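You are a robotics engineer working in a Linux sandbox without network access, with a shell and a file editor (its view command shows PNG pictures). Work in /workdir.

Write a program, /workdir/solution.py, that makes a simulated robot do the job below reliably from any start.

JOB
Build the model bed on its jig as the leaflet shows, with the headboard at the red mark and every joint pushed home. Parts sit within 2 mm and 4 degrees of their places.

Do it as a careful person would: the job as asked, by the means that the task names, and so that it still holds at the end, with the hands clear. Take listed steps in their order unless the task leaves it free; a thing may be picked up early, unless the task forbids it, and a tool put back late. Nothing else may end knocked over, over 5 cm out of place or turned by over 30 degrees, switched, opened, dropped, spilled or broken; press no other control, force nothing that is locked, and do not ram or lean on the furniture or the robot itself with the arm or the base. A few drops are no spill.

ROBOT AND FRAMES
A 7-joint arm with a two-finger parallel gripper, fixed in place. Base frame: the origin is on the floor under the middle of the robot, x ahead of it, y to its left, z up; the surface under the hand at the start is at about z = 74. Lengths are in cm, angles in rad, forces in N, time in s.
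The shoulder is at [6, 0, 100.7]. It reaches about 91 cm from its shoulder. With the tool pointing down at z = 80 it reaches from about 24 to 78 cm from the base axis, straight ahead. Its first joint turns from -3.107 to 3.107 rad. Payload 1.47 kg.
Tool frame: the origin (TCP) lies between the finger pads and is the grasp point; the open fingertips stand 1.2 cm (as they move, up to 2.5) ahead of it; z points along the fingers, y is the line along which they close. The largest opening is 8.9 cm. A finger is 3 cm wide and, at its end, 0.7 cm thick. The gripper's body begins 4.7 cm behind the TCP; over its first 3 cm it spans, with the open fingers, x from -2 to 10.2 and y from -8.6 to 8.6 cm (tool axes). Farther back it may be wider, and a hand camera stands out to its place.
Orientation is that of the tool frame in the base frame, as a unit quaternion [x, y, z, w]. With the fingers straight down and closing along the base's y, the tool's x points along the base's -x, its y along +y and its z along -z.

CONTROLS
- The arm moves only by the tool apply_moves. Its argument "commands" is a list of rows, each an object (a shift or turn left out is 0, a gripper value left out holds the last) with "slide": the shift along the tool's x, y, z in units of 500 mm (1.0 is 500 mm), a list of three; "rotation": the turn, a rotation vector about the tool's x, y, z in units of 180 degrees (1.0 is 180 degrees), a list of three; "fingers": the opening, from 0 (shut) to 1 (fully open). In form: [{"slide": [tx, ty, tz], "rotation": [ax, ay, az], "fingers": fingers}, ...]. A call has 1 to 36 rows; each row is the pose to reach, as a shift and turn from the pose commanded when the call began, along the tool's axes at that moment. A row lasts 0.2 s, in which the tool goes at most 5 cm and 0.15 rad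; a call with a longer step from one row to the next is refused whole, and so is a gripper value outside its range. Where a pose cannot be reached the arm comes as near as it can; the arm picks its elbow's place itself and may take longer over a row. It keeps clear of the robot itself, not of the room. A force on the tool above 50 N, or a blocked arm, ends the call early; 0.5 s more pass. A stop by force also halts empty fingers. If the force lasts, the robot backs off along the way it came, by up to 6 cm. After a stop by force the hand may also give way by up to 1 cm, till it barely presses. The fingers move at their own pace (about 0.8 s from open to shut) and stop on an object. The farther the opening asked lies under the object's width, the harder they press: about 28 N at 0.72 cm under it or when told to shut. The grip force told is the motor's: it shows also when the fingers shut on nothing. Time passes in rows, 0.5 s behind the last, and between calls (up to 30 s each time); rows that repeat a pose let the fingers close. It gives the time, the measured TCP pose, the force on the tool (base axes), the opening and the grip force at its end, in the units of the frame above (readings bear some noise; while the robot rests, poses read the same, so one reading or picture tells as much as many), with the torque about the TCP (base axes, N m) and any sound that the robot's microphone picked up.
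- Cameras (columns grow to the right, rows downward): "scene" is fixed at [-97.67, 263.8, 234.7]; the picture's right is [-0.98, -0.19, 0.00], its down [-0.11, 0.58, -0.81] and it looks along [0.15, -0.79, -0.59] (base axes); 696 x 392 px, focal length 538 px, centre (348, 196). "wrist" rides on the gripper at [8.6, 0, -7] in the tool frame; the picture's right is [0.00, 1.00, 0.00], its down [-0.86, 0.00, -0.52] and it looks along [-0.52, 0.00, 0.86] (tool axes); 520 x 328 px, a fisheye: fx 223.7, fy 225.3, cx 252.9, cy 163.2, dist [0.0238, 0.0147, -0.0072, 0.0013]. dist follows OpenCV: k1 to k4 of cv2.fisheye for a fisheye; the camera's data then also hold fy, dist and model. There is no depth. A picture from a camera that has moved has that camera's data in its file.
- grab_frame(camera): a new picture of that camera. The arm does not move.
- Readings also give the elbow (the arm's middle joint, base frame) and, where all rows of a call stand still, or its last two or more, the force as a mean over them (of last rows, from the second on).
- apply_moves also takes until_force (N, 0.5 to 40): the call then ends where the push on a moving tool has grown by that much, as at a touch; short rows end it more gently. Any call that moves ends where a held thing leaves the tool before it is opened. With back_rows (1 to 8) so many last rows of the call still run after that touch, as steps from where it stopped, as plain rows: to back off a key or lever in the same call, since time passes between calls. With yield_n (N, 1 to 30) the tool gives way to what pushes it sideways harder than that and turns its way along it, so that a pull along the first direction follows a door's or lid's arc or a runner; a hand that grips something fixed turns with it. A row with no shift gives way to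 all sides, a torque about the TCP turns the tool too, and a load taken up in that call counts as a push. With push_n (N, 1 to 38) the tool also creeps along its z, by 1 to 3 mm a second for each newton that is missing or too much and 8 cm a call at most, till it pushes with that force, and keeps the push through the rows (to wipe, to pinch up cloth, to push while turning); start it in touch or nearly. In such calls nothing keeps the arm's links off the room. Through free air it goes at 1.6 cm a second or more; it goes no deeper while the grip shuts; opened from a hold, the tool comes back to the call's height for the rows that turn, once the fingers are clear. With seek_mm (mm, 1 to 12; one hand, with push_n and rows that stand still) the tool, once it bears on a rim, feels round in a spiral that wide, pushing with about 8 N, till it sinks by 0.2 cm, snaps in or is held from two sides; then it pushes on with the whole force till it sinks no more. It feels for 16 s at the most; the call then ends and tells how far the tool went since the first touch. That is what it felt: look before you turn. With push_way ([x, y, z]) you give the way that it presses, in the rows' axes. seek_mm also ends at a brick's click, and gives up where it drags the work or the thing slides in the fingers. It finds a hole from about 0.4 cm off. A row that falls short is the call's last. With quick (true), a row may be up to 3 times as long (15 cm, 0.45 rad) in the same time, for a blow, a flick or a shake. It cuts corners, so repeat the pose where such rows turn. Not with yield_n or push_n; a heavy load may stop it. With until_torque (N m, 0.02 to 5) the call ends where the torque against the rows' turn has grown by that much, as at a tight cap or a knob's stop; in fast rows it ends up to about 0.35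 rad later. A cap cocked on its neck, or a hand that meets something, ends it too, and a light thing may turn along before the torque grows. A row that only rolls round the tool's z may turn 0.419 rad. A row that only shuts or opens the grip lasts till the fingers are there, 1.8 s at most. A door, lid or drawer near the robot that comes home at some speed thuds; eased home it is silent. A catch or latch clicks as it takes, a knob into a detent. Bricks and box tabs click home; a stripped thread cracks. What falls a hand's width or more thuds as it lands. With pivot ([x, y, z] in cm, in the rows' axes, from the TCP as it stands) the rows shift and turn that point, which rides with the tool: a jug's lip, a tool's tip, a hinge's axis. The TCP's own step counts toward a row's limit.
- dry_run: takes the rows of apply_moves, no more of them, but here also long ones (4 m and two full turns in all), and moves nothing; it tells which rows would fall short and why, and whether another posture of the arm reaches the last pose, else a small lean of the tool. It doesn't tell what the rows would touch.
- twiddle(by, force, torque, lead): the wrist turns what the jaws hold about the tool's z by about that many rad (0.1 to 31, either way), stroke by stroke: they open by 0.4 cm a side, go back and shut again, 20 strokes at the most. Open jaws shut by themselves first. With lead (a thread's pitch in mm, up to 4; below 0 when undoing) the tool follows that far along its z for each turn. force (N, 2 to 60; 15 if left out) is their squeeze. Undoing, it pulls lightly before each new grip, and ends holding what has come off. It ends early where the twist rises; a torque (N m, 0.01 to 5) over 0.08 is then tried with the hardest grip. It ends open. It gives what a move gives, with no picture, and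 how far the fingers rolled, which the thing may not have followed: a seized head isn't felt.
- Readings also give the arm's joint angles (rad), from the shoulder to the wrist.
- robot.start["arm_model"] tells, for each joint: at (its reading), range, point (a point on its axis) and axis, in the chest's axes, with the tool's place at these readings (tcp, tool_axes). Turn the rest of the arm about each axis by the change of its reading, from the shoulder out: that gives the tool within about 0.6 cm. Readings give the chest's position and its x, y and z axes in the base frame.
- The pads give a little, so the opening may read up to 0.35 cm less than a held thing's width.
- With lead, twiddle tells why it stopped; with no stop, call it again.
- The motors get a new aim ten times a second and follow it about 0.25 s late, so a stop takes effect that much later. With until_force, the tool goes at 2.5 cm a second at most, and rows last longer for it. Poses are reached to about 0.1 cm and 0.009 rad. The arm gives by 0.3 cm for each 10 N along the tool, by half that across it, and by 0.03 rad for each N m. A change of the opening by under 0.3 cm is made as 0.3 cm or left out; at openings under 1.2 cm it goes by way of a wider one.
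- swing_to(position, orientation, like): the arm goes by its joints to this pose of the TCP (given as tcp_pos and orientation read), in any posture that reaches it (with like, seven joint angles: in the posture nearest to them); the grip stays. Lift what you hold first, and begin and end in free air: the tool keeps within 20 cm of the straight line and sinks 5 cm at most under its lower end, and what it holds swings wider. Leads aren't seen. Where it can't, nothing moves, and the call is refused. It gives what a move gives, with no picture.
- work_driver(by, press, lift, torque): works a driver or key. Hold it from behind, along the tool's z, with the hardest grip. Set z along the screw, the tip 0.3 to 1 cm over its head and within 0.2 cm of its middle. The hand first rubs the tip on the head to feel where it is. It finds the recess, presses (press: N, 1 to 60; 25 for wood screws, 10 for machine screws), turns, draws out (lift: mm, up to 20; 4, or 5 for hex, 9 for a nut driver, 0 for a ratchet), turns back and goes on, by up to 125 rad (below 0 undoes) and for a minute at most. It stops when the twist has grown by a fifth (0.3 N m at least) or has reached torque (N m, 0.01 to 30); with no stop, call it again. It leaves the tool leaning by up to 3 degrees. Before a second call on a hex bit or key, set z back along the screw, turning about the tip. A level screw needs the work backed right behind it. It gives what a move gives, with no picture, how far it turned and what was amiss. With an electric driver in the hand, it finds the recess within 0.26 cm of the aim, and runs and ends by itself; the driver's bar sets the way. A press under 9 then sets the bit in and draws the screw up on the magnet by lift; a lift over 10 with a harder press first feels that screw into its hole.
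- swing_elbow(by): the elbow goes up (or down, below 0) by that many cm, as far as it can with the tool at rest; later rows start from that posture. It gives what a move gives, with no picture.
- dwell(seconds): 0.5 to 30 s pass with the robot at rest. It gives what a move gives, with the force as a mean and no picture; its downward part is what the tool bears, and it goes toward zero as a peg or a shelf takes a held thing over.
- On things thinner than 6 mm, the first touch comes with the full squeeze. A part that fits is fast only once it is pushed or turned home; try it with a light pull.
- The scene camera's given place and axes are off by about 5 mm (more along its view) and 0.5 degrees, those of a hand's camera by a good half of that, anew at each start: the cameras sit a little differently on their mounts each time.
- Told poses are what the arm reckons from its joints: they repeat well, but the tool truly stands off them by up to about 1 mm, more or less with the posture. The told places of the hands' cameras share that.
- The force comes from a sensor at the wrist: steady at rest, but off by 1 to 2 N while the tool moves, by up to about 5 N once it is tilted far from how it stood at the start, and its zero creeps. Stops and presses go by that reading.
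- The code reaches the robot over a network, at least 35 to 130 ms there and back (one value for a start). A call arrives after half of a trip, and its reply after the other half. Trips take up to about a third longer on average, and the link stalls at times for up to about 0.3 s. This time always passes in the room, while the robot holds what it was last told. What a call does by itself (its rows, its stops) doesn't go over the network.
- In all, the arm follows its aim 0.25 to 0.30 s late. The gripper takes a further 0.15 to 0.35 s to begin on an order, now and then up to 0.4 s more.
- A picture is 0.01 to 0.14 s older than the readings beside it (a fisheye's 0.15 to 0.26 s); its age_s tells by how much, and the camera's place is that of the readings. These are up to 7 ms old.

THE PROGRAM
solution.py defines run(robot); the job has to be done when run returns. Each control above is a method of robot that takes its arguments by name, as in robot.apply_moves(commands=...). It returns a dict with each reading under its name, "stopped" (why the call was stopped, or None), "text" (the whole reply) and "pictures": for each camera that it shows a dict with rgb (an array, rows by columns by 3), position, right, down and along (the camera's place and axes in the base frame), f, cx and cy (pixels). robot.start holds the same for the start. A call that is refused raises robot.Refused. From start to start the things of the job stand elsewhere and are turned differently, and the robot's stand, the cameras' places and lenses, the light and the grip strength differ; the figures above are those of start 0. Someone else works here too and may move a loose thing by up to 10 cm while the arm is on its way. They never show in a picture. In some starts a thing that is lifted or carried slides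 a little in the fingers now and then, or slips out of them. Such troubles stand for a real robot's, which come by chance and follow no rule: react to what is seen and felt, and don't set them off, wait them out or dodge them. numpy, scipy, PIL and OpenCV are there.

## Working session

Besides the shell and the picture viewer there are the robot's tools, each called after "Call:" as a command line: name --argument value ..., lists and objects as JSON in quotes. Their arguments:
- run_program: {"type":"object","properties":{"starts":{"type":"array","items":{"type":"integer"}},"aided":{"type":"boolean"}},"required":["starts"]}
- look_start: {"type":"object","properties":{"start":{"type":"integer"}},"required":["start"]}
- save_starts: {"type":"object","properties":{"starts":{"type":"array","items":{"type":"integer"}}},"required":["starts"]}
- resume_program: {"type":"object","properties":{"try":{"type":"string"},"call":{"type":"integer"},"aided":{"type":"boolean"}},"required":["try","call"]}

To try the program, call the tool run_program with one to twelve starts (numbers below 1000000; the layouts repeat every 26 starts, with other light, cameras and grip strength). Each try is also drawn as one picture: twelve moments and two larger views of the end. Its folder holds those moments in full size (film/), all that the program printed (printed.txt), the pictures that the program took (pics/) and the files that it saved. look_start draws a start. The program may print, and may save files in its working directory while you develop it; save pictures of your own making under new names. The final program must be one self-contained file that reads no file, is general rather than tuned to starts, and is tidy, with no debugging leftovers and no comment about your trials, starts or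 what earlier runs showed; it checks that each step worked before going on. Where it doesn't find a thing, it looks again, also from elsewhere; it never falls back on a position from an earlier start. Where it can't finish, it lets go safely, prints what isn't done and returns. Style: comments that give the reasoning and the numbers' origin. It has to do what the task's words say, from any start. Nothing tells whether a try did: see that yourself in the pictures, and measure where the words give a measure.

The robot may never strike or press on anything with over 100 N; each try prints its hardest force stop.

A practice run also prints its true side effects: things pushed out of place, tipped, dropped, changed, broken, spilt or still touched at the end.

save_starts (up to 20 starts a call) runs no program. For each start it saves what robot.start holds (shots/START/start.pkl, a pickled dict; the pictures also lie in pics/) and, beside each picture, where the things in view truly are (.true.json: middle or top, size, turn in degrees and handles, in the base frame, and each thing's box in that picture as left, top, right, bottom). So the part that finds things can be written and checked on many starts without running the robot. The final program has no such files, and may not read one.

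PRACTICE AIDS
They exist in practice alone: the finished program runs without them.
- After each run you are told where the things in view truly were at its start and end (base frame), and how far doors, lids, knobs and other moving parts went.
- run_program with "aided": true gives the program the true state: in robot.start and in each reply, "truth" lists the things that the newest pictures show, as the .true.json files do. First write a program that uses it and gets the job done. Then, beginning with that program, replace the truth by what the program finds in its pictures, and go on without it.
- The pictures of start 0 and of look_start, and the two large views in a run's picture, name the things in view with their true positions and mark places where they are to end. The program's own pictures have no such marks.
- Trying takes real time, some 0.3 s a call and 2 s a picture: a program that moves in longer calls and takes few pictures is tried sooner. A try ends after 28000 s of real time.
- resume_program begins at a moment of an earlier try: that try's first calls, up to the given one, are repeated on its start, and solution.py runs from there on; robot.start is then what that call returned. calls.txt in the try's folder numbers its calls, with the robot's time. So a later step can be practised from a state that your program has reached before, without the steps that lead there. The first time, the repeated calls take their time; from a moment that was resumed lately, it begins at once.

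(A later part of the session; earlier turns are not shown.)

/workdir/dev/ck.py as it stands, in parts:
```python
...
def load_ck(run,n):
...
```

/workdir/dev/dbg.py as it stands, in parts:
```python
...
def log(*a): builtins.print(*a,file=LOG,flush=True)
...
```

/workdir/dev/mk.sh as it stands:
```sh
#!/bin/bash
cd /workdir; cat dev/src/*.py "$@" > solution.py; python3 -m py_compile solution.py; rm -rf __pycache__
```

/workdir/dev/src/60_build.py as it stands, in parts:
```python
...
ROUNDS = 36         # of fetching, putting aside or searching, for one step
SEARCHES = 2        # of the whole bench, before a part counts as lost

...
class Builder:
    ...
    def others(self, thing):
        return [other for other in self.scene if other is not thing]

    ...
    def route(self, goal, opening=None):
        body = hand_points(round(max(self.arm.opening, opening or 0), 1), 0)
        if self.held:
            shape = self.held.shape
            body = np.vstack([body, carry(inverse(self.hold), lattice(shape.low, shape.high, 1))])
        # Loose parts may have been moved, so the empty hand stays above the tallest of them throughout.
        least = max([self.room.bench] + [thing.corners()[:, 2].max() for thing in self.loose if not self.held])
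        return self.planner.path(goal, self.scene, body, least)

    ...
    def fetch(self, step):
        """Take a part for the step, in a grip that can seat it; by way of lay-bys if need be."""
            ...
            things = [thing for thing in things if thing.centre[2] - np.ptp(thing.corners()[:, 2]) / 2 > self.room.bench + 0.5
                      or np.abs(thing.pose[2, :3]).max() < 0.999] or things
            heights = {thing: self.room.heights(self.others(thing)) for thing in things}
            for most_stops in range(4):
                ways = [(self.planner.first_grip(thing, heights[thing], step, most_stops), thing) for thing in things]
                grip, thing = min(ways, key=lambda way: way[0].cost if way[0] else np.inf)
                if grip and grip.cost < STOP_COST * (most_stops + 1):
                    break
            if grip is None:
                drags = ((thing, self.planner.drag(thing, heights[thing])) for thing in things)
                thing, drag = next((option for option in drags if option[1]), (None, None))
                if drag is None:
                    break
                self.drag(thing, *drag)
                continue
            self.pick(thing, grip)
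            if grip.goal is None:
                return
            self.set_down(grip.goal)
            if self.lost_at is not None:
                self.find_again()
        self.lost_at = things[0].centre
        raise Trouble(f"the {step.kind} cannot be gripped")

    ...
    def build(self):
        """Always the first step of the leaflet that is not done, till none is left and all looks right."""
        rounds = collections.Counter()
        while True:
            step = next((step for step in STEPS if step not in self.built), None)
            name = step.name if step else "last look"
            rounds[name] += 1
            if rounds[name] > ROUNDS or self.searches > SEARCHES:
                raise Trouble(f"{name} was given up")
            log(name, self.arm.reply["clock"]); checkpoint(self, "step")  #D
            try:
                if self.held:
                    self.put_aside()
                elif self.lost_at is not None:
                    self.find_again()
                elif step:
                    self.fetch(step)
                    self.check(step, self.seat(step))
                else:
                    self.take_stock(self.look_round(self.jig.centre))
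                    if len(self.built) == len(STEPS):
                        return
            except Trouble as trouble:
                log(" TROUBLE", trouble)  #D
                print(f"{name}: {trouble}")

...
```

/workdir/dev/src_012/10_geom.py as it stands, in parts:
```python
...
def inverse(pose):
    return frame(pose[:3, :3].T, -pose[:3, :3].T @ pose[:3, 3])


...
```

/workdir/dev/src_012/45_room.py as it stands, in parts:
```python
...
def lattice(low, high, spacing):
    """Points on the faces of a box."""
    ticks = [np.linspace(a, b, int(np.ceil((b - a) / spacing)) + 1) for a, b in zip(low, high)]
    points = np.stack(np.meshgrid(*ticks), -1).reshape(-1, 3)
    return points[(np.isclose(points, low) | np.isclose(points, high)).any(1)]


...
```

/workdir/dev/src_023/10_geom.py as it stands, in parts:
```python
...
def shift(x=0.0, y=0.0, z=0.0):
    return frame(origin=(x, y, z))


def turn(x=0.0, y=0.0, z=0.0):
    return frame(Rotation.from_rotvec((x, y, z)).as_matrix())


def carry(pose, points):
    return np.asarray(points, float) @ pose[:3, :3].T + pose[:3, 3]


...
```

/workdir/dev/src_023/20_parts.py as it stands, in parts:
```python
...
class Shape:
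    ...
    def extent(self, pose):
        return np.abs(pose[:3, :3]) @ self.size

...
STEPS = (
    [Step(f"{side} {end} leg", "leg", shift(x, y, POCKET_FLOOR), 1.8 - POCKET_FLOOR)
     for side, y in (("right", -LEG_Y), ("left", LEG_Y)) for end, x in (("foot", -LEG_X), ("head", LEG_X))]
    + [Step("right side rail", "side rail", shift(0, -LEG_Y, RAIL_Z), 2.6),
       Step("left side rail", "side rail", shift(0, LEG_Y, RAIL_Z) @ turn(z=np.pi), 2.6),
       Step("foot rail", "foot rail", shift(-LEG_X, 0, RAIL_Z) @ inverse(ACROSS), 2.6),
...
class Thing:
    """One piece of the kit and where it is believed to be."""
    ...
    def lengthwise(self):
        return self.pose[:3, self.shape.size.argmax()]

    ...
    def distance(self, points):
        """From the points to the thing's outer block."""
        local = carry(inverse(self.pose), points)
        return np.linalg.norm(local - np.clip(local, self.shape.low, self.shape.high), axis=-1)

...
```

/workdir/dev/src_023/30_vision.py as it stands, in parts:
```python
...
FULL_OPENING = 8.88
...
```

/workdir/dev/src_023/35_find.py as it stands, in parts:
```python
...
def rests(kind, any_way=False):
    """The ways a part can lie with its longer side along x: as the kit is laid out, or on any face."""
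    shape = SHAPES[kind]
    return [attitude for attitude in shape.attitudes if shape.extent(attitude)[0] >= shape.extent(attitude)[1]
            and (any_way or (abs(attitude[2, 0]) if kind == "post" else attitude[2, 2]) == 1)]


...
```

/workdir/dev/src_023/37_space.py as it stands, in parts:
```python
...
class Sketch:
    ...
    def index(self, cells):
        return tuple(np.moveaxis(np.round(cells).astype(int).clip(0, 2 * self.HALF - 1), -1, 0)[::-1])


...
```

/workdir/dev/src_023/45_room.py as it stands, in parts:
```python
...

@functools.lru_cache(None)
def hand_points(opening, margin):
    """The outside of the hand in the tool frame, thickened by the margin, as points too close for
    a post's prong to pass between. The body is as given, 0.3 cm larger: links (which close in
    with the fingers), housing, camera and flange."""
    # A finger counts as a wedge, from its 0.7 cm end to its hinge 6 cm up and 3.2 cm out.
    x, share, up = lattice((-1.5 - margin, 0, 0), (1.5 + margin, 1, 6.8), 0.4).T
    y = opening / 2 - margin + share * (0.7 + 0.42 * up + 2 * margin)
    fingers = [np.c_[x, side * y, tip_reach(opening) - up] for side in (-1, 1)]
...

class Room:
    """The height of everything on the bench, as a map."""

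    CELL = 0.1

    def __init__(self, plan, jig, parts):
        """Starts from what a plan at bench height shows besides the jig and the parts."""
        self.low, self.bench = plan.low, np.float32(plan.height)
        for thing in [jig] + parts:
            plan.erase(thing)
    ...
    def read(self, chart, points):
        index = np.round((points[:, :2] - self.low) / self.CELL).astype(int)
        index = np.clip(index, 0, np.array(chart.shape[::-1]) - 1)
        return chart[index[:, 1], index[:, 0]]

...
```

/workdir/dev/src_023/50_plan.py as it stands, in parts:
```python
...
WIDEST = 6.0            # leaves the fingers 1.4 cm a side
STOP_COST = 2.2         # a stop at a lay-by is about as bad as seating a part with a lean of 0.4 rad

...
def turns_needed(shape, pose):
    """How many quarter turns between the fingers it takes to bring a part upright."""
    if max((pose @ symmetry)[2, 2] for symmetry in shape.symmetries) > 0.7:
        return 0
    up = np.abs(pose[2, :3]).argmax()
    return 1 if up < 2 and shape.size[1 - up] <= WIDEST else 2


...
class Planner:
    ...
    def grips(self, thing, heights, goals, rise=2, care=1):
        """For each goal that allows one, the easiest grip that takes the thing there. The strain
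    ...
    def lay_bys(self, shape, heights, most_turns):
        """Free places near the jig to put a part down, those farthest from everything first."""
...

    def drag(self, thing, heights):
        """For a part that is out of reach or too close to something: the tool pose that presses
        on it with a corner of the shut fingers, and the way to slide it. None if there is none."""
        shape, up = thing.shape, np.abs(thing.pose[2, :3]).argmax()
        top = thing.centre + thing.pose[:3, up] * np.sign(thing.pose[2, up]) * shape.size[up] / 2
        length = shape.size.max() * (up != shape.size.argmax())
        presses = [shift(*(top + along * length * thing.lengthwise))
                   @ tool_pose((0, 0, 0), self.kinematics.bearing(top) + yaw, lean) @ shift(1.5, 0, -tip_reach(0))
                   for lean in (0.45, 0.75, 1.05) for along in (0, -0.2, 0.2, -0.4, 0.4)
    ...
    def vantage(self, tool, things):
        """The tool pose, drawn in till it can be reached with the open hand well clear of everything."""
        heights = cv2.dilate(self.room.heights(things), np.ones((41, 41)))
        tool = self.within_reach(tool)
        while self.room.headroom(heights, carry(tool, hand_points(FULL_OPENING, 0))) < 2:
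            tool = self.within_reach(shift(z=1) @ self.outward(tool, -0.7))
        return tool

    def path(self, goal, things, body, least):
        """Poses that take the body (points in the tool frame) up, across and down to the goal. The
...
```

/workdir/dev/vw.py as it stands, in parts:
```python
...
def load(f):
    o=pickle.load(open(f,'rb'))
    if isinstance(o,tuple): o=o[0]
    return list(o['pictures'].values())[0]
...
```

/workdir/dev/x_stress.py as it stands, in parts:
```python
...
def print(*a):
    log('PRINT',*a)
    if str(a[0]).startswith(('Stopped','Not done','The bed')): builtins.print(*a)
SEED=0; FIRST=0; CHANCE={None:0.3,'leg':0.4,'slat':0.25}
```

```bash
cd /workdir; python3 - <<'E'
p='dev/src/45_room.py'; s=open(p).read()
s=s.replace('''class Room:
''','''@functools.lru_cache(None)
def mitten(opening):
    """The hand with the gap between its fingers filled: on the way, nothing may get into that."""
    return np.unique(np.vstack([hand_points(round(share * opening, 1), 0) for share in (0, 0.35, 0.7, 1)]), axis=0)


class Room:
''')
open(p,'w').write(s)
p='dev/src/50_plan.py'; s=open(p).read()
s=s.replace("carry(tool, hand_points(FULL_OPENING, 0))) < 2","carry(tool, mitten(FULL_OPENING))) < 2")
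s=s.replace('''    def drag(self, thing, heights):''','''    def clearing(self, thing, loose, scene):
        """For a part that is hemmed in: the nearest loose neighbour that can be taken well away
        from it, and the grip for that. None if there is none."""
        edges = carry(thing.pose, thing.shape.points)
        for other in sorted(loose, key=lambda other: other.distance(edges).min()):
            if other is not thing and other.distance(edges).min() < ELBOW_ROOM:
                heights = self.room.heights([rest for rest in scene if rest is not other])
                places = self.lay_bys(other.shape, heights, turns_needed(other.shape, other.pose))
                places = [place for place in places if Thing(other.kind, place).distance(edges).min() > ELBOW_ROOM]
                grip = next(self.grips(other, heights, places[:32]), None)
                if grip:
                    return other, grip
        return None

    def drag(self, thing, heights):''')
s=s.replace('''STOP_COST = 2.2 ''','''ELBOW_ROOM = 7.0        # what a leaning hand needs beside a part
STOP_COST = 2.2 ''')
open(p,'w').write(s)
p='dev/src/60_build.py'; s=open(p).read()
s=s.replace("body = hand_points(round(max(self.arm.opening, opening or 0), 1), 0)","body = mitten(round(max(self.arm.opening, opening or 0), 1))")
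old=s[s.index("            if grip is None:\n                drags"):s.index("            self.pick(thing, grip)")]
new='''            if grip is None:
                drags = ((thing, self.planner.drag(thing, heights[thing])) for thing in things)
                thing, drag = next((option for option in drags if option[1]), (None, None))
                if drag:
                    self.drag(thing, *drag)
                    continue
                clearings = (self.planner.clearing(thing, self.loose, self.scene) for thing in things)
                thing, grip = next(filter(None, clearings), (None, None))
                if grip is None:
                    break
'''
s=s.replace(old,new)
s=s.replace('''SEARCHES = 2 ''','''PATIENCE = 2600     # seconds; four times what a build takes when nothing goes wrong
SEARCHES = 2 ''')
s=s.replace("or self.searches > SEARCHES:","or self.searches > SEARCHES or self.arm.reply[\"clock\"] > PATIENCE:")
open(p,'w').write(s)
p='dev/dbg.py'; s=open(p).read()
s+='''import time as _time
T0=_time.time(); _look=Builder.look
def look(s):
    if _time.time()-T0>60*55: raise SystemExit('dev watchdog')
    return _look(s)
Builder.look=look
'''
s=s.replace("raise SystemExit('dev watchdog')","raise Watchdog()")
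s+='''class Watchdog(Exception): pass
_run=run
def run(robot):
    try: _run(robot)
    except Watchdog: builtins.print('Stopped: dev watchdog')
'''
open(p,'w').write(s)
E
cat > dev/t_fetch.py <<'E'
# exercise Builder.fetch with ideal handling: t_fetch.py COUNT SEED MODE
exec(open('/workdir/dev/ck.py').read())
def ideal(b):
    b.ops=[]; b.searches=0; tl=lambda p:np.arccos(-p[2,2].clip(-1,1))
    def pick(t,g): b.loose.remove(t); b.held=t; b.hold=g.hold; b.ops.append(f'{t.kind[:4]} {tl(g.part@g.hold):.2f}'+('' if g.goal is None else f'>{tl(g.goal@g.hold):.2f}@{g.goal[0,3]:.0f},{g.goal[1,3]:.0f}'))
    def set_down(p): b.held.pose=p; b.loose.append(b.held); b.held=None
    def drag(t,tool,way): t.pose=shift(*way)@t.pose; b.ops.append(f'drag {np.linalg.norm(way):.0f}')
    b.pick,b.set_down,b.drag=pick,set_down,drag; b.lost_at=None
def attempt(b,step):
    ideal(b); t0=time.time()
    for _ in range(2):
        try: b.fetch(step); return f'ok {b.ops} {time.time()-t0:.0f}s'
        except Trouble as e:
            b.lost_at=None
            if not b.ops: break
    return f'FAIL {b.ops} {time.time()-t0:.0f}s'
def at_step(run,i):
    for f in sorted(glob.glob(f'/workdir/runs/{run}/c0*.pkl')):
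        c=pickle.load(open(f,'rb'))
        if len(c['built'])==i and c['held'] is None and c['lost_at'] is None: return load_ck(run,int(f[-8:-4]))
def rest_on(b,t,att,xy,yaw):
    """level pose on whatever is below; None if it would tip"""
    H=b.room.heights(b.others(t)); e=t.shape.extent(att)
    pose=shift(*xy,b.room.bench+e[2]/2)@turn(z=yaw)@att
    P=carry(shift(*xy,0)@turn(z=yaw),lattice(-e/2*(1,1,0),e/2*(1,1,0),.2)); h=b.room.read(H,P)
    top=P[h>h.max()-.05][:,:2].astype(np.float32)
    if len(top)<3 or cv2.pointPolygonTest(cv2.convexHull(top),tuple(map(float,xy)),True)<.15: return None
    return shift(z=h.max()-b.room.bench)@pose
if __name__=='__main__':
  if len(sys.argv)==1:
    b=load_ck('025_start8',[int(f[-8:-4]) for f in sorted(glob.glob('/workdir/runs/025_start8/c0*.pkl'))][-2]); print(attempt(b,STEPS[3]))
    b=at_step('025_start0',7); t=[t for t in b.loose if t.kind=='head rail'][0]
    t.pose=shift(63.9,29.5,b.room.bench+7.2)@turn(x=np.pi/2)@shift(z=-1.3); print(attempt(b,STEPS[7]))
  else:
    rng=np.random.default_rng(int(sys.argv[2])); runs=[os.path.basename(r) for r in sorted(glob.glob('/workdir/runs/02[01]_*'))]; it=0; mode=sys.argv[3]
    while it<int(sys.argv[1]):
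        r=runs[rng.integers(len(runs))]; i=int(rng.integers(20)); b=at_step(r,i); step=STEPS[i]
        if b is None: continue
        c=[t for t in b.loose if t.kind==step.kind]
        if not c: continue
        t=min(c,key=lambda t:b.jig.distance(t.centre)); b.loose=[o for o in b.loose if o is t or o.kind!=t.kind or rng.random()<.5]
        for o in b.loose:
            if o is not t and o.kind==t.kind: o.kind='other'
        p0=t.centre; R=[a for a in rests(t.kind,True) if t.shape.extent(a)[2]<6]; seat=(b.jig.pose@step.seat)[:2,3]
        for _ in range(100):
            att=R[rng.integers(len(R))]; xy=p0[:2]+rng.random()*(seat-p0[:2])+rng.normal(0,3,2)
            yaw=np.arctan2(*t.lengthwise[1::-1])+rng.normal(0,.4) if t.kind not in('leg','post') else rng.random()*7
            pose=rest_on(b,t,att,xy,yaw)
            if pose is not None and (mode=='any' or carry(pose,t.shape.centre)[2]-t.shape.extent(att)[2]/2>b.room.bench+1.5): break
        else: continue
        it+=1; t.pose=pose; c=t.centre
        print(r,step.name,'jig',carry(inverse(b.jig.pose),c).round(0),'r',round(np.hypot(c[0]-6,c[1])),pose[2,:3].round(0),attempt(b,step),flush=True)
E
python3 dev/t_fetch.py
```

```text
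ok ['head 0.00>0.00@46,-5', 'leg 0.15>0.15@51,29', 'leg 0.90>0.67@44,19', 'leg 0.00'] 4s
ok ['head 0.60>0.97@49,37', 'head 0.97>0.60@46,29', 'head 0.00'] 8s
```

```bash
cd /workdir; sed -i "s/if o is not t and o.kind==t.kind: o.kind='other'/if o is not t and o.kind==t.kind: o.kind+='2'; SHAPES[o.kind]=o.shape/" dev/t_fetch.py; export OMP_NUM_THREADS=1 OPENBLAS_NUM_THREADS=1; (timeout 500 python3 dev/t_fetch.py 40 1 any > dev/o1.txt 2>&1 &); timeout 500 python3 dev/t_fetch.py 40 2 top > dev/o2.txt 2>&1; sleep 5; grep -c " ok " dev/o1.txt dev/o2.txt; grep -v " ok " dev/o1.txt dev/o2.txt | cut -c1-200
```

```text
dev/o1.txt:32
dev/o2.txt:40
```

```bash
cd /workdir; sleep 60; wc -l dev/o1.txt dev/o2.txt; grep -v " ok " dev/o1.txt dev/o2.txt | cut -c1-200; cut -c13-170 dev/o2.txt | head -24
```

```text
  40 dev/o1.txt
  40 dev/o2.txt
  80 total
left side rail jig [-1. 11.  2.] r 39 [0. 1. 0.] ok ['side 0.67>0.90@37,-4', 'side 0.82>0.75@36,27', 'side 0.00'] 6s
right head leg jig [1. 4. 3.] r 55 [1. 0. 0.] ok ['leg 0.90>0.67@48,-10', 'leg 0.00'] 0s
centre beam jig [-8.  3.  7.] r 55 [0. 0. 1.] ok ['beam 0.00'] 0s
slat 4 jig [-10.  -8.   7.] r 66 [0. 1. 0.] ok ['slat 0.00>0.00@59,-15', 'slat 1.05>0.52@59,-16', 'slat 0.82>0.75@70,-16', 'slat 0.00'] 32s
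left foot leg jig [-13.   7.   3.] r 41 [1. 0. 0.] ok ['leg 0.90>0.67@40,35', 'leg 0.00'] 0s
ight head leg jig [-2.  2.  5.] r 58 [0. 0. 1.] ok ['leg 0.15'] 0s
lat 3 jig [-15.  -5.   3.] r 62 [0. 1. 0.] ok ['drag 5', 'slat 0.00>0.00@54,-11', 'slat 0.75>0.82@59,-13', 'slat 0.52>1.05@44,37', 'slat 0.00'] 30s
slat 3 jig [-10.   3.   7.] r 55 [0. 0. 1.] ok ['slat 0.15'] 0s
ight side rail jig [ 3. -2.  3.] r 63 [ 0.  0. -1.] ok ['side 0.75>0.82@48,1', 'side 0.82>0.75@46,24', 'side 0.00'] 3s
plank 1 jig [11.  5. 17.] r 48 [0. 0. 1.] ok ['cher 0.15'] 0s
left side rail jig [-1. 10.  3.] r 40 [0. 0. 1.] ok ['side 0.00'] 0s
ight side rail jig [-4.  7.  3.] r 52 [ 0.  0. -1.] ok ['side 0.75>0.82@46,35', 'side 0.67>0.90@44,33', 'side 0.00'] 3s
ight post jig [26. -4.  4.] r 64 [0. 1. 0.] ok ['post 0.60>0.97@59,-26', 'post 0.00'] 1s
plank 1 jig [12.  5. 16.] r 47 [0. 1. 0.] ok ['cher 0.82>0.75@44,-19', 'cher 0.82>0.75@36,29', 'cher 0.15'] 6s
lank 2 jig [12. -3. 11.] r 65 [0. 0. 1.] ok ['dark 0.00>0.00@62,-13', 'dark 0.00'] 1s
ight foot leg jig [-13.  -4.   3.] r 62 [1. 0. 0.] ok ['leg 0.00>0.00@49,37', 'leg 0.90>0.67@46,-7', 'leg 0.00'] 1s
plank 2 jig [23.  3.  4.] r 65 [0. 0. 1.] ok ['dark 0.00'] 0s
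lank 1 jig [12.  2. 16.] r 64 [0. 1. 0.] ok ['cher 0.82>0.75@55,-11', 'cher 0.82>0.75@46,32', 'cher 0.15'] 23s
ap jig [11. -1. 16.] r 65 [0. 0. 1.] ok ['cap 0.00'] 0s
slat 5 jig [29. -5.  3.] r 67 [0. 1. 0.] ok ['slat 0.60>0.97@55,-15', 'slat 0.52>1.05@46,33', 'slat 0.00'] 11s
lank 2 jig [11.  0. 17.] r 64 [0. 0. 1.] ok ['dark 0.00'] 0s
right post jig [23.  9.  4.] r 60 [0. 1. 0.] ok ['post 0.60>0.97@48,-8', 'post 0.00'] 0s
cap jig [ 7. -3.  9.] r 59 [ 0. -1.  0.] ok ['cap 0.15>0.15@55,36', 'cap 0.52>1.05@49,-15', 'cap 0.82>0.75@49,-16', 'cap 0.00'] 17s
slat 2 jig [-7. -2.  8.] r 50 [0. 1. 0.] ok ['slat 0.82>0.75@50,-18', 'slat 0.67>0.90@48,32', 'slat 0.00'] 11s
```

```bash
cd /workdir; dev/mk.sh dev/dbg.py dev/x_stress.py; mkdir -p dev/src_026; cp dev/src/*.py dev/src_026
cat > dev/ev.sh <<'E'
#!/bin/bash
# short list of events of a run: ev.sh 026 [lines]
for d in /workdir/runs/$1*; do echo "== $d"; grep -E "DROP|TROUBLE|UNSEAT|FOUND|KEPT|TRAVEL|drag|SLID" $d/log.txt | grep -v -E "slipped out|False$" | sed -E 's/forced drop/F/; s/ ev .*//; s/ +/ /g; s/([0-9]\.[0-9])[0-9]+/\1/g' | cut -c1-110 | uniq -c | sed -E 's/^ +1 //' | head -${2:-30}; done
E
chmod +x dev/ev.sh; sync
```

```text
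(no output)
```

Call:
run_program --starts '[1,5,15,18,7,9]' --aided true

```text
start 1: the program ran to its end; ended at 660 s after 349 calls; force stops 0; side effects: none; picture: runs/026_start1/film.png
truly, at the start (base frame, cm): model leg middle [40.3, 42.3, 76.8], turned 160.0 degrees; model leg middle [36.4, 56.6, 76.8], turned -178.0 degrees; model leg middle [37.5, -3.2, 76.8], turned 68.0 degrees; model leg middle [36.3, -15.1, 76.8], turned 165.0 degrees; long side rail middle [38.5, 17.5, 75.3], turned 92.0 degrees; long side rail middle [43.8, 19.6, 75.3], turned -86.0 degrees; foot rail middle [56.1, -0.8, 75.3], turned -6.0 degrees; notched head rail middle [70.1, 36.6, 75.3], turned -4.0 degrees; centre beam middle [57.5, -5.2, 74.7], turned -1.0 degrees; model slat middle [62.8, -10.0, 74.5], turned 3.0 degrees; model slat middle [59.3, -15.1, 74.5], turned -4.0 degrees; model slat middle [56.4, -22.6, 74.5], turned -1.0 degrees; model slat middle [57.9, -27.6, 74.5], turned -180.0 degrees; model slat middle [66.0, 60.5, 74.5], turned 4.0 degrees; forked post middle [42.8, 52.6, 75.0], turned -8.0 degrees; forked post middle [44.0, -17.2, 75.0], turned -10.0 degrees
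truly, at the end (base frame, cm): model leg middle [67.3, 29.1, 77.8], turned 90.0 degrees; model leg middle [50.3, 6.0, 77.8], turned 89.0 degrees; model leg middle [50.3, 29.0, 77.8], turned 0.0 degrees; model leg middle [67.3, 6.1, 77.8], turned -180.0 degrees; long side rail middle [67.2, 17.5, 79.3], turned 90.0 degrees; long side rail middle [43.1, 37.6, 88.1], turned 45.0 degrees; foot rail middle [56.1, -0.8, 75.3], turned -6.0 degrees; notched head rail middle [70.1, 36.6, 75.3], turned -4.0 degrees; centre beam middle [57.5, -5.2, 74.7], turned -1.0 degrees; model slat middle [62.8, -10.0, 74.5], turned 3.0 degrees; model slat middle [59.3, -15.1, 74.5], turned -4.0 degrees; model slat middle [56.4, -22.6, 74.5], turned -1.0 degrees; model slat middle [57.9, -27.6, 74.5], turned -180.0 degrees; model slat middle [66.0, 60.5, 74.5], turned 4.0 degrees; forked post middle [42.8, 52.6, 75.0], turned -8.0 degrees; forked post middle [44.0, -17.2, 75.0], turned -10.0 degrees
Stopped: left side rail was given up
Not done: left side rail, foot rail, head rail, centre beam, slat 1, slat 2, slat 3, slat 4, slat 5, right post, left post, plank 1, plank 2, plank 3, cap

start 5: the program ran to its end; ended at 1241 s after 650 calls; force stops 0; side effects: none; picture: runs/026_start5/film.png
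truly, at the start (base frame, cm): model leg middle [52.3, 29.1, 76.8], turned -99.0 degrees; model leg middle [46.3, 36.9, 76.8], turned 98.0 degrees; model leg middle [52.6, -16.1, 76.8], turned -115.0 degrees; model leg middle [46.1, -10.0, 76.8], turned 45.0 degrees; long side rail middle [46.5, 10.2, 75.3], turned -90.0 degrees; long side rail middle [53.6, 5.8, 75.3], turned -92.0 degrees; foot rail middle [70.1, -9.9, 75.3], turned 2.0 degrees; notched head rail middle [68.0, 26.2, 75.3], turned -179.0 degrees; centre beam middle [68.6, -14.7, 74.7], turned 4.0 degrees; model slat middle [75.9, -20.0, 74.5], turned 5.0 degrees; model slat middle [67.9, -24.2, 74.5], turned 2.0 degrees; model slat middle [79.3, -32.6, 74.5], turned -90.0 degrees; model slat middle [64.1, -35.0, 74.5], turned 2.0 degrees; model slat middle [71.8, 51.1, 74.5], turned 9.0 degrees; forked post middle [50.0, 47.0, 75.0], turned -3.0 degrees; forked post middle [52.3, -25.3, 75.0], turned 34.0 degrees
truly, at the end (base frame, cm): model leg middle [60.3, 19.1, 77.8], turned -90.0 degrees; model leg middle [60.3, -3.9, 77.8], turned 90.0 degrees; model leg middle [77.3, -3.9, 77.8], turned -90.0 degrees; model leg middle [77.3, 19.1, 77.8], turned -90.0 degrees; long side rail middle [77.3, 7.6, 79.3], turned 90.0 degrees; long side rail middle [60.3, 7.6, 79.3], turned -90.0 degrees; foot rail middle [68.9, -3.9, 79.3], turned 0.0 degrees; notched head rail middle [68.8, 19.1, 79.3], turned -180.0 degrees; centre beam middle [68.9, 7.6, 79.3], turned 90.0 degrees; model slat middle [68.9, 7.6, 80.5], turned 0.0 degrees; model slat middle [68.9, 0.0, 80.5], turned 0.0 degrees; model slat middle [68.8, 15.2, 80.5], turned 0.0 degrees; model slat middle [68.9, 3.8, 80.5], turned 0.0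 degrees; model slat middle [68.9, 11.4, 80.5], turned 0.0 degrees; forked post middle [63.4, 19.1, 83.8], turned -90.0 degrees; forked post middle [74.4, 19.1, 83.8], turned 90.0 degrees
The bed is built.

start 15: the program ran to its end; ended at 1196 s after 621 calls; force stops 0; side effects: none; picture: runs/026_start15/film.png
truly, at the start (base frame, cm): model leg middle [45.7, 32.3, 76.8], turned 45.0 degrees; model leg middle [38.7, 33.4, 76.8], turned -128.0 degrees; model leg middle [32.9, -26.3, 76.8], turned -21.0 degrees; model leg middle [34.6, -14.7, 76.8], turned -82.0 degrees; long side rail middle [34.7, 4.4, 75.3], turned 90.0 degrees; long side rail middle [38.3, 5.9, 75.3], turned -91.0 degrees; foot rail middle [54.6, -11.1, 75.3], turned 0.0 degrees; notched head rail middle [52.4, 27.2, 75.3], turned 178.0 degrees; centre beam middle [54.2, -15.4, 74.7], turned 0.0 degrees; model slat middle [61.0, -21.5, 74.5], turned 0.0 degrees; model slat middle [56.1, -25.9, 74.5], turned 0.0 degrees; model slat middle [60.3, -30.0, 74.5], turned 4.0 degrees; model slat middle [58.5, -35.3, 74.5], turned 9.0 degrees; model slat middle [54.5, 50.9, 74.5], turned -2.0 degrees; forked post middle [38.7, 47.3, 75.0], turned -8.0 degrees; forked post middle [40.1, -29.1, 75.0], turned 16.0 degrees
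truly, at the end (base frame, cm): model leg middle [62.3, 19.0, 77.8], turned 90.0 degrees; model leg middle [62.3, -4.0, 77.8], turned 90.0 degrees; model leg middle [45.3, -4.0, 77.8], turned 0.0 degrees; model leg middle [45.3, 19.0, 77.8], turned -90.0 degrees; long side rail middle [62.3, 7.5, 79.3], turned 90.0 degrees; long side rail middle [45.3, 7.5, 79.3], turned -90.0 degrees; foot rail middle [53.9, -4.0, 79.3], turned 0.0 degrees; notched head rail middle [53.8, 19.0, 79.3], turned -180.0 degrees; centre beam middle [53.8, 7.5, 79.3], turned 90.0 degrees; model slat middle [53.8, -0.1, 80.5], turned 0.0 degrees; model slat middle [53.9, 3.7, 80.5], turned 0.0 degrees; model slat middle [53.8, 7.5, 80.5], turned 0.0 degrees; model slat middle [53.8, 11.3, 80.5], turned 0.0 degrees; model slat middle [53.8, 15.1, 80.5], turned 0.0 degrees; forked post middle [48.3, 19.0, 83.8], turned -90.0 degrees; forked post middle [59.3, 19.0, 83.8], turned 90.0 degrees
The bed is built.

start 18: the program ran to its end; ended at 1269 s after 673 calls; force stops 0; side effects: none; picture: runs/026_start18/film.png
truly, at the start (base frame, cm): model leg middle [42.4, 32.7, 76.8], turned -178.0 degrees; model leg middle [35.8, 46.7, 76.8], turned -27.0 degrees; model leg middle [35.7, -8.5, 76.8], turned 100.0 degrees; model leg middle [37.6, -18.3, 76.8], turned -175.0 degrees; long side rail middle [36.0, 17.0, 75.3], turned 90.0 degrees; long side rail middle [42.8, 10.2, 75.3], turned -96.0 degrees; foot rail middle [60.6, -1.2, 75.3], turned 4.0 degrees; notched head rail middle [60.9, 35.2, 75.3], turned 180.0 degrees; centre beam middle [59.8, -5.7, 74.7], turned 4.0 degrees; model slat middle [62.6, -11.2, 74.5], turned 2.0 degrees; model slat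 middle [59.2, -15.8, 74.5], turned -3.0 degrees; model slat middle [60.4, -19.4, 74.5], turned 0.0 degrees; model slat middle [59.5, -23.2, 74.5], turned -179.0 degrees; model slat middle [61.0, 60.0, 74.5], turned -174.0 degrees; forked post middle [43.5, 49.7, 75.0], turned 7.0 degrees; forked post middle [45.1, -14.9, 75.0], turned 30.0 degrees
truly, at the end (base frame, cm): model leg middle [67.3, 29.0, 77.8], turned -180.0 degrees; model leg middle [50.3, 29.0, 77.8], turned 90.0 degrees; model leg middle [50.3, 6.0, 77.8], turned 90.0 degrees; model leg middle [67.3, 6.0, 77.8], turned -180.0 degrees; long side rail middle [67.3, 17.5, 79.3], turned 90.0 degrees; long side rail middle [50.3, 17.5, 79.3], turned -90.0 degrees; foot rail middle [58.8, 6.0, 79.3], turned 0.0 degrees; notched head rail middle [58.7, 29.0, 79.3], turned -180.0 degrees; centre beam middle [58.8, 17.5, 79.3], turned 90.0 degrees; model slat middle [58.9, 9.9, 80.5], turned 0.0 degrees; model slat middle [58.8, 17.5, 80.5], turned 0.0 degrees; model slat middle [58.8, 13.7, 80.5], turned 0.0 degrees; model slat middle [58.7, 21.3, 80.5], turned -180.0 degrees; model slat middle [58.7, 25.1, 80.5], turned -180.0 degrees; forked post middle [53.2, 29.0, 83.8], turned 90.0 degrees; forked post middle [64.2, 29.0, 83.8], turned 90.0 degrees
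The bed is built.

start 7: the program ran to its end; ended at 909 s after 519 calls; force stops 0; side effects: none; picture: runs/026_start7/film.png
truly, at the start (base frame, cm): model leg middle [43.8, 37.7, 76.8], turned 74.0 degrees; model leg middle [42.2, 54.9, 76.8], turned 128.0 degrees; model leg middle [42.9, -20.3, 76.8], turned -153.0 degrees; model leg middle [44.0, -9.6, 76.8], turned 81.0 degrees; long side rail middle [43.8, 9.3, 75.3], turned 79.0 degrees; long side rail middle [50.6, 9.6, 75.3], turned -92.0 degrees; foot rail middle [75.6, -6.4, 75.3], turned 6.0 degrees; notched head rail middle [62.6, 32.4, 75.3], turned -179.0 degrees; centre beam middle [61.6, -11.0, 74.7], turned 2.0 degrees; model slat middle [65.5, -16.0, 74.5], turned 1.0 degrees; model slat middle [64.5, -20.1, 74.5], turned -1.0 degrees; model slat middle [61.8, -24.2, 74.5], turned 5.0 degrees; model slat middle [65.0, -30.0, 74.5], turned -12.0 degrees; model slat middle [67.9, 56.2, 74.5], turned -4.0 degrees; forked post middle [48.3, 49.6, 75.0], turned 1.0 degrees; forked post middle [49.2, -25.6, 75.0], turned -7.0 degrees
truly, at the end (base frame, cm): model leg middle [55.3, 24.0, 77.8], turned 0.0 degrees; model leg middle [72.3, 24.1, 77.8], turned 90.0 degrees; model leg middle [55.3, 1.0, 77.8], turned -90.0 degrees; model leg middle [72.3, 1.0, 77.8], turned 90.0 degrees; long side rail middle [72.3, 12.5, 79.3], turned 90.0 degrees; long side rail middle [55.3, 12.5, 79.3], turned -90.0 degrees; foot rail middle [63.9, 1.0, 79.3], turned 0.0 degrees; notched head rail middle [63.8, 24.0, 79.3], turned -180.0 degrees; centre beam middle [63.9, 12.6, 79.3], turned 90.0 degrees; model slat middle [63.9, 8.7, 80.5], turned 0.0 degrees; model slat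 middle [63.8, 12.5, 80.5], turned 0.0 degrees; model slat middle [63.9, 16.3, 80.5], turned 0.0 degrees; model slat middle [63.8, 4.9, 80.5], turned 0.0 degrees; model slat middle [63.8, 20.1, 80.5], turned 0.0 degrees; forked post middle [58.4, 24.0, 83.8], turned -90.0 degrees; forked post middle [69.4, 24.0, 83.8], turned -90.0 degrees
The bed is built.

start 9: the program ran to its end; ended at 1352 s after 652 calls; force stops 0; side effects: none; picture: runs/026_start9/film.png
truly, at the start (base frame, cm): model leg middle [42.5, 23.0, 76.8], turned 180.0 degrees; model leg middle [41.1, 29.7, 76.8], turned -100.0 degrees; model leg middle [38.1, -25.0, 76.8], turned 153.0 degrees; model leg middle [37.3, -37.4, 76.8], turned 174.0 degrees; long side rail middle [36.7, 8.8, 75.3], turned 95.0 degrees; long side rail middle [42.6, -3.0, 75.3], turned -88.0 degrees; foot rail middle [56.8, -16.3, 75.3], turned -3.0 degrees; notched head rail middle [58.0, 21.0, 75.3], turned 178.0 degrees; centre beam middle [59.2, -20.4, 74.7], turned 0.0 degrees; model slat middle [72.7, -25.5, 74.5], turned 6.0 degrees; model slat middle [69.1, -33.2, 74.5], turned 7.0 degrees; model slat middle [53.0, -42.8, 74.5], turned -2.0 degrees; model slat middle [58.9, -38.3, 74.5], turned 178.0 degrees; model slat middle [52.3, 44.5, 74.5], turned 4.0 degrees; forked post middle [36.1, 38.9, 75.0], turned -2.0 degrees; forked post middle [44.7, -30.9, 75.0], turned 6.0 degrees
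truly, at the end (base frame, cm): model leg middle [67.3, 14.0, 77.8], turned -180.0 degrees; model leg middle [50.3, -9.0, 77.8], turned 180.0 degrees; model leg middle [67.3, -9.0, 77.8], turned 180.0 degrees; model leg middle [50.3, 14.0, 77.8], turned -90.0 degrees; long side rail middle [67.3, 2.6, 79.3], turned 90.0 degrees; long side rail middle [50.3, 2.6, 79.3], turned -90.0 degrees; foot rail middle [58.8, -9.0, 79.3], turned 0.0 degrees; notched head rail middle [58.8, 14.0, 79.3], turned -180.0 degrees; centre beam middle [58.8, 2.5, 79.3], turned 90.0 degrees; model slat middle [58.8, 6.3, 80.5], turned 0.0 degrees; model slat middle [58.7, 10.2, 80.5], turned 0.0 degrees; model slat middle [58.8, 2.6, 80.5], turned 0.0 degrees; model slat middle [58.9, -5.0, 80.5], turned 180.0 degrees; model slat middle [58.8, -1.2, 80.5], turned 0.0 degrees; forked post middle [64.3, 14.1, 83.8], turned -90.0 degrees; forked post middle [53.3, 14.1, 83.8], turned 90.0 degrees
The bed is built.
```

```bash
cd /workdir; sync; dev/ev.sh 026 26 | grep -v "FOUND flat"; grep -n "left side rail" runs/026_start1/log.txt | head -12
```

```text
== /workdir/runs/026_start1
 DROP leg F 4.7 [53.4 14.0 82.6] 105.1
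      2  SLID
 DROP side rail F 0.0 [49.8 17.8 85.5] 323.8
 drag side rail [-1.0 1.0 0. ] stopped in row 5: th [ 0.0 -0.0 0.1 ]
 TRAVEL out of reach [ 41.8 36.5 106.6] [ 0.7 0.8 0.0 0.4 -0.0 2.3 0.0]
 TROUBLE stopped on the way: out of reach
 TRAVEL out of reach [ 41.7 36.5 106.8 ] [ 0.7 0.8 0.0 0.4 -0.0 2.3 0.0]
 TROUBLE stopped on the way: out of reach
 TRAVEL out of reach [ 41.7 36.5 106.7] [ 0.7 0.8 0.0 0.3 -0.0 2.3 0.0]
 TROUBLE stopped on the way: out of reach
 TRAVEL out of reach [ 41.8 36.4 106.8] [ 0.7 0.8 0.0 0.4 -0.0 2.3 0.0]
 TROUBLE stopped on the way: out of reach
 TRAVEL out of reach [ 41.8 36.6 106.6 ] [ 0.7 0.8 0.0 0.4 -0.0 2.3 0.0]
 TROUBLE stopped on the way: out of reach
 TRAVEL out of reach [ 41.7 36.4 106.9 ] [ 0.7 0.8 0.0 0.4 -0.0 2.3 0.0]
 TROUBLE stopped on the way: out of reach
 TRAVEL out of reach [ 41.7 36.4 106.9] [ 0.7 0.8 0.0 0.4 -0.0 2.3 0.0]
 TROUBLE stopped on the way: out of reach
 TRAVEL out of reach [ 41.7 36.4 106.7] [ 0.7 0.8 0.0 0.5 -0.0 2.3 0.0]
 TROUBLE stopped on the way: out of reach
 TRAVEL out of reach [ 41.7 36.5 106.7] [ 0.7 0.8 0.0 0.4 -0.0 2.3 0.0]
 TROUBLE stopped on the way: out of reach
 TRAVEL out of reach [ 41.8 36.4 106.7] [ 0.7 0.8 0.0 0.4 -0.0 2.3 0.0]
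 TROUBLE stopped on the way: out of reach
== /workdir/runs/026_start15
 DROP leg F 4.7 [48.2 18.4 83.0] 86.4
 DROP leg stopped in row 4: the held thing left the tool; the commanded pose is now the measured one 0.0 [46.3
 DROP leg stopped in row 5: the held thing left the tool; the commanded pose is now the measured one 0.0 [46.8
 DROP leg F 4.7 [41.7 7.8 83.3] 323.9
 FOUND in space leg [38.6 5.3 76.8] [0.0 0.8 0.5 ]
 DROP side rail F 4.1 [36.9 11.9 89.3] 446.1
 SLID
 DROP foot rail F 2.7 [53.8 -3.9 85.5] 599.2
 FOUND in space foot rail [53.7 -4.0 79.8] [ 0.0 -0.0 0.9]
 DROP slat F 3.0 [56.6 -8.6 85.3] 788.0
 DROP post F 3.9 [ 41.3 -31.9 87.7] 882.6
 DROP post F 3.9 [39.5 38.4 78.6] 965.6
== /workdir/runs/026_start18
 DROP leg stopped in row 7: the held thing left the tool; the commanded pose is now the measured one 0.0 [44.4
 DROP leg F 4.7 [43.5 -5.0 83.5] 127.9
      2  SLID
 DROP leg F 4.7 [50.2 28.7 82.5] 332.3
 FOUND in space leg [49.8 29.0 78.3] [ 0.2 -0.1 0.9]
 TROUBLE a part is not where it was
 DROP beam F 2.6 [61.9 -0.8 85.2] 531.8
 DROP beam stopped in row 5: the held thing left the tool; the commanded pose is now the measured one 0.0 [62.
 DROP slat F 3.0 [50.0 3.5 85.3] 857.5
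 SLID
 TROUBLE the part has slid in the fingers
 DROP post F 3.5 [61.5 9.0 93.6] 948.0
 DROP cap F 4.9 [59.4 44.1 82.0] 1200.6
== /workdir/runs/026_start5
 DROP leg F 4.7 [62.6 5.6 82.7] 103.4
 SLID
 TROUBLE the part has slid in the fingers
 SLID
 DROP side rail F 2.6 [58.6 7.1 85.5] 299.5
 DROP slat F 3.0 [68.0 41.7 81.6] 569.5
 drag slat [-6.9 3.9 0. ] stopped in row 6: th [ 0.0 -0.0 0.1]
 DROP post F 3.9 [ 52.8 -20.9 83.5] 694.9
 DROP post F 3.9 [49.0 37.2 80.4] 781.5
 DROP cherry plank F 2.6 [69. 22.1 94.5] 862.8
 TROUBLE a part is not where it was
 FOUND in space cherry plank [62.1 -8.2 78.8] [-0.3 -0.8 -0.2]
 DROP cherry plank F 3.9 [ 60.9 -10.7 84.1] 1044.4
 FOUND in space cherry plank [62.1 -8.0 78.9] [-0.3 -0.8 -0.4]
      2  SLID
 TROUBLE the part has slid in the fingers
 SLID
 DROP cap F 4.9 [68.4 32.8 84.3 ] 1174.3
== /workdir/runs/026_start7
 DROP leg F 4.7 [62.0 -2.7 82.6 ] 82.7
 DROP leg F 4.7 [46.4 29.2 83.2] 175.0
 DROP side rail F 2.7 [52.8 12.6 86.9] 284.9
 DROP slat F 3.0 [62.7 -3.9 85.1] 486.5
 drag slat [-7.8 -1.5 0. ] stopped in row 6: th [ 0.0 -0.0 0.1]
 DROP post F 3.9 [ 48.2 -27.3 99.8] 590.5
 DROP post F 3.9 [45.6 28.7 81.9] 677.9
 TROUBLE a part is not where it was
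== /workdir/runs/026_start9
 DROP leg F 4.7 [64.4 14.9 82.6] 258.0
 DROP leg F 4.7 [ 40.9 -23.1 82.6] 370.6
 DROP foot rail F 2.6 [ 58.3 -10.8 85.7] 494.2
 DROP head rail F 2.6 [58.8 14.0 85.7] 630.7
 drag head rail [-2.1 2.1 0. ] stopped in row 7: th [ 0.0 0.0 -0.2]
 DROP slat F 3.1 [ 55.8 -20.1 79.6] 867.9
 DROP post F 3.9 [ 45.3 -31.5 82.1] 1012.5
 FOUND in space post [ 46.3 -30.0 75.1 ] [ 0.0 -1. -0.0]
138:left side rail 312.8
149:PRINT left side rail: a part slipped out of the fingers
150:left side rail 325.2
162:left side rail 341.0
187:PRINT left side rail: stopped on the way: out of reach
188:left side rail 435.6
193:PRINT left side rail: stopped on the way: out of reach
194:left side rail 442.3
199:PRINT left side rail: stopped on the way: out of reach
200:left side rail 448.9
205:PRINT left side rail: stopped on the way: out of reach
206:left side rail 455.6
```

```bash
cd /workdir; sed -n 138,200p runs/026_start1/log.txt | cut -c1-210; cat > dev/t.py <<'E'
exec(open('/workdir/dev/ck.py').read())
N=[int(f[-8:-4]) for f in sorted(glob.glob('/workdir/runs/026_start1/c0*.pkl'))]
print(N)
b=load_ck('026_start1',N[-1]); print(b.arm.kinematics.range.T, b.arm.joints); print(b.arm.pose)
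E
python3 dev/t.py
```

```text
left side rail 312.8
   <checkpoint step call 164>
  see side rail True ev 203/227 42/46
   [v41 call 166]
 pick side rail cost 0.3 tilt 0.00 roll -0.00 moved [ 0.009 -0.064  0.002] None w 1.19 28.5 [ 0.025  0.023 -0.02 ]
  free [-0.021 -0.018 -0.009] gain 3.7 True
   [v42 call 170]
  hand [-0.022  0.06  -0.004  0.003 -0.002  0.002] work [ 0.051  0.023 -0.055] ev 83/98 11/20
  FORCED row 7 of 9
  DROP side rail forced drop 0.0 [49.8  17.87 85.56] 323.8
 TROUBLE a part slipped out of the fingers
PRINT left side rail: a part slipped out of the fingers
left side rail 325.2
   <checkpoint step call 172>
   [v43 call 174]
   [v44 call 176]
   [v45 call 178]
   [v46 call 180]
   [v47 call 182]
  FOUND flat side rail 73.9 False [44.89  19.024 74.502] [-0.  1. -0.] ev 923/1325 229/307 True
  measure side rail 4 [-0.028 -0.003  0.038] 0.011 ev 420/537 151/215
  measure leg 5 [ 0.02  -0.021  0.029] 0.003 ev 309/444 187/222
  measure leg 5 [-0.03  -0.017 -0.028] 0.015 ev 319/450 167/218
 find again [49.835 17.827 83.792] []
left side rail 341.0
   <checkpoint step call 182>
 drag side rail [-1.077  1.044  0.   ] stopped in row 5: th [ 0.063 -0.054  0.16 ]
   [v48 call 190]
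   [v49 call 192]
   [v50 call 194]
   [v51 call 196]
   [v52 call 198]
  measure leg 5 [0.005 0.004 0.003] 0.007 ev 333/471 150/176
  measure leg 4 [-0.032 -0.     0.007] 0.027 ev 344/511 156/203
 find again [43.803 20.15  74.502] []
  SWING [31.71 18.36 88.68] [43.731 17.612 83.955] [ 0.918 -0.653 -0.302  2.92  -0.497  0.621  0.737]
  see side rail True ev 162/194 40/48
   [v53 call 202]
 pick side rail cost 7.5 tilt 0.75 roll -0.00 moved [-0.024  0.007 -0.001] None w 2.61 27.9 [-0.026  0.008 -0.049]
  free [-0.044  0.046  0.004] gain 1.2 True
   [v54 call 206]
  hand [-0.009  0.007 -0.     0.     0.     0.   ] work [-0.018  0.042  0.079] ev 103/131 35/43
  free [ 0.041 -0.063 -0.004] gain 1.3 True
   [v55 call 208]
  hand [-0.008  0.01  -0.009  0.001  0.    -0.   ] work [0. 0. 0.] ev 128/136 33/43
  lower stopped in row 4:  [ 0.083 -0.026  0.1   -0.003  0.007 -0.   ] [0.3 0.2 0.6]
  SWING [ 44.49  35.9  105.96] [ 44.138  38.897 105.947] [0.03  0.333 0.478 1.552 0.628 1.559 1.192]
  TRAVEL out of reach [ 41.8   36.56 106.68] [ 0.787  0.845  0.023  0.487 -0.012  2.332  0.016]
 TROUBLE stopped on the way: out of reach
PRINT left side rail: stopped on the way: out of reach
left side rail 435.6
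   <checkpoint step call 216>
  SWING [ 38.32  32.9  113.73] [ 44.138  38.897 105.947] [ 0.78   0.62   0.028  0.656 -0.01   2.386  0.017]
  TRAVEL out of reach [ 41.78  36.52 106.8 ] [ 0.785  0.848  0.031  0.478 -0.017  2.337  0.017]
 TROUBLE stopped on the way: out of reach
PRINT left side rail: stopped on the way: out of reach
left side rail 442.3
   <checkpoint step call 220>
  SWING [ 38.29  32.88 113.75] [ 44.138  38.897 105.947] [ 0.777  0.618  0.038  0.658 -0.014  2.386  0.019]
  TRAVEL out of reach [ 41.79  36.52 106.77] [ 0.784  0.899  0.047  0.386 -0.028  2.379  0.021]
 TROUBLE stopped on the way: out of reach
PRINT left side rail: stopped on the way: out of reach
left side rail 448.9
[37, 46, 50, 58, 68, 91, 99, 108, 126, 135, 149, 160, 164, 172, 182, 216, 220, 224, 228, 232, 236, 240, 244, 248, 252, 256, 260, 264, 268, 272, 276, 280, 284, 288, 292, 296, 300, 304, 308, 312, 316, 320, 324, 328, 332, 336, 340, 344]
[[-3.054 -2.025 -3.054 -0.052 -3.054 -1.658 -3.054]
 [ 3.054  2.059  3.054  3.159  3.054  3.107  3.054]] [ 0.771  0.632  0.049  0.635 -0.019  2.396  0.024]
[[  0.614   0.706  -0.352  38.35 ]
 [  0.612  -0.708  -0.352  32.93 ]
 [ -0.498   0.001  -0.867 113.75 ]
 [  0.      0.      0.      1.   ]]
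```

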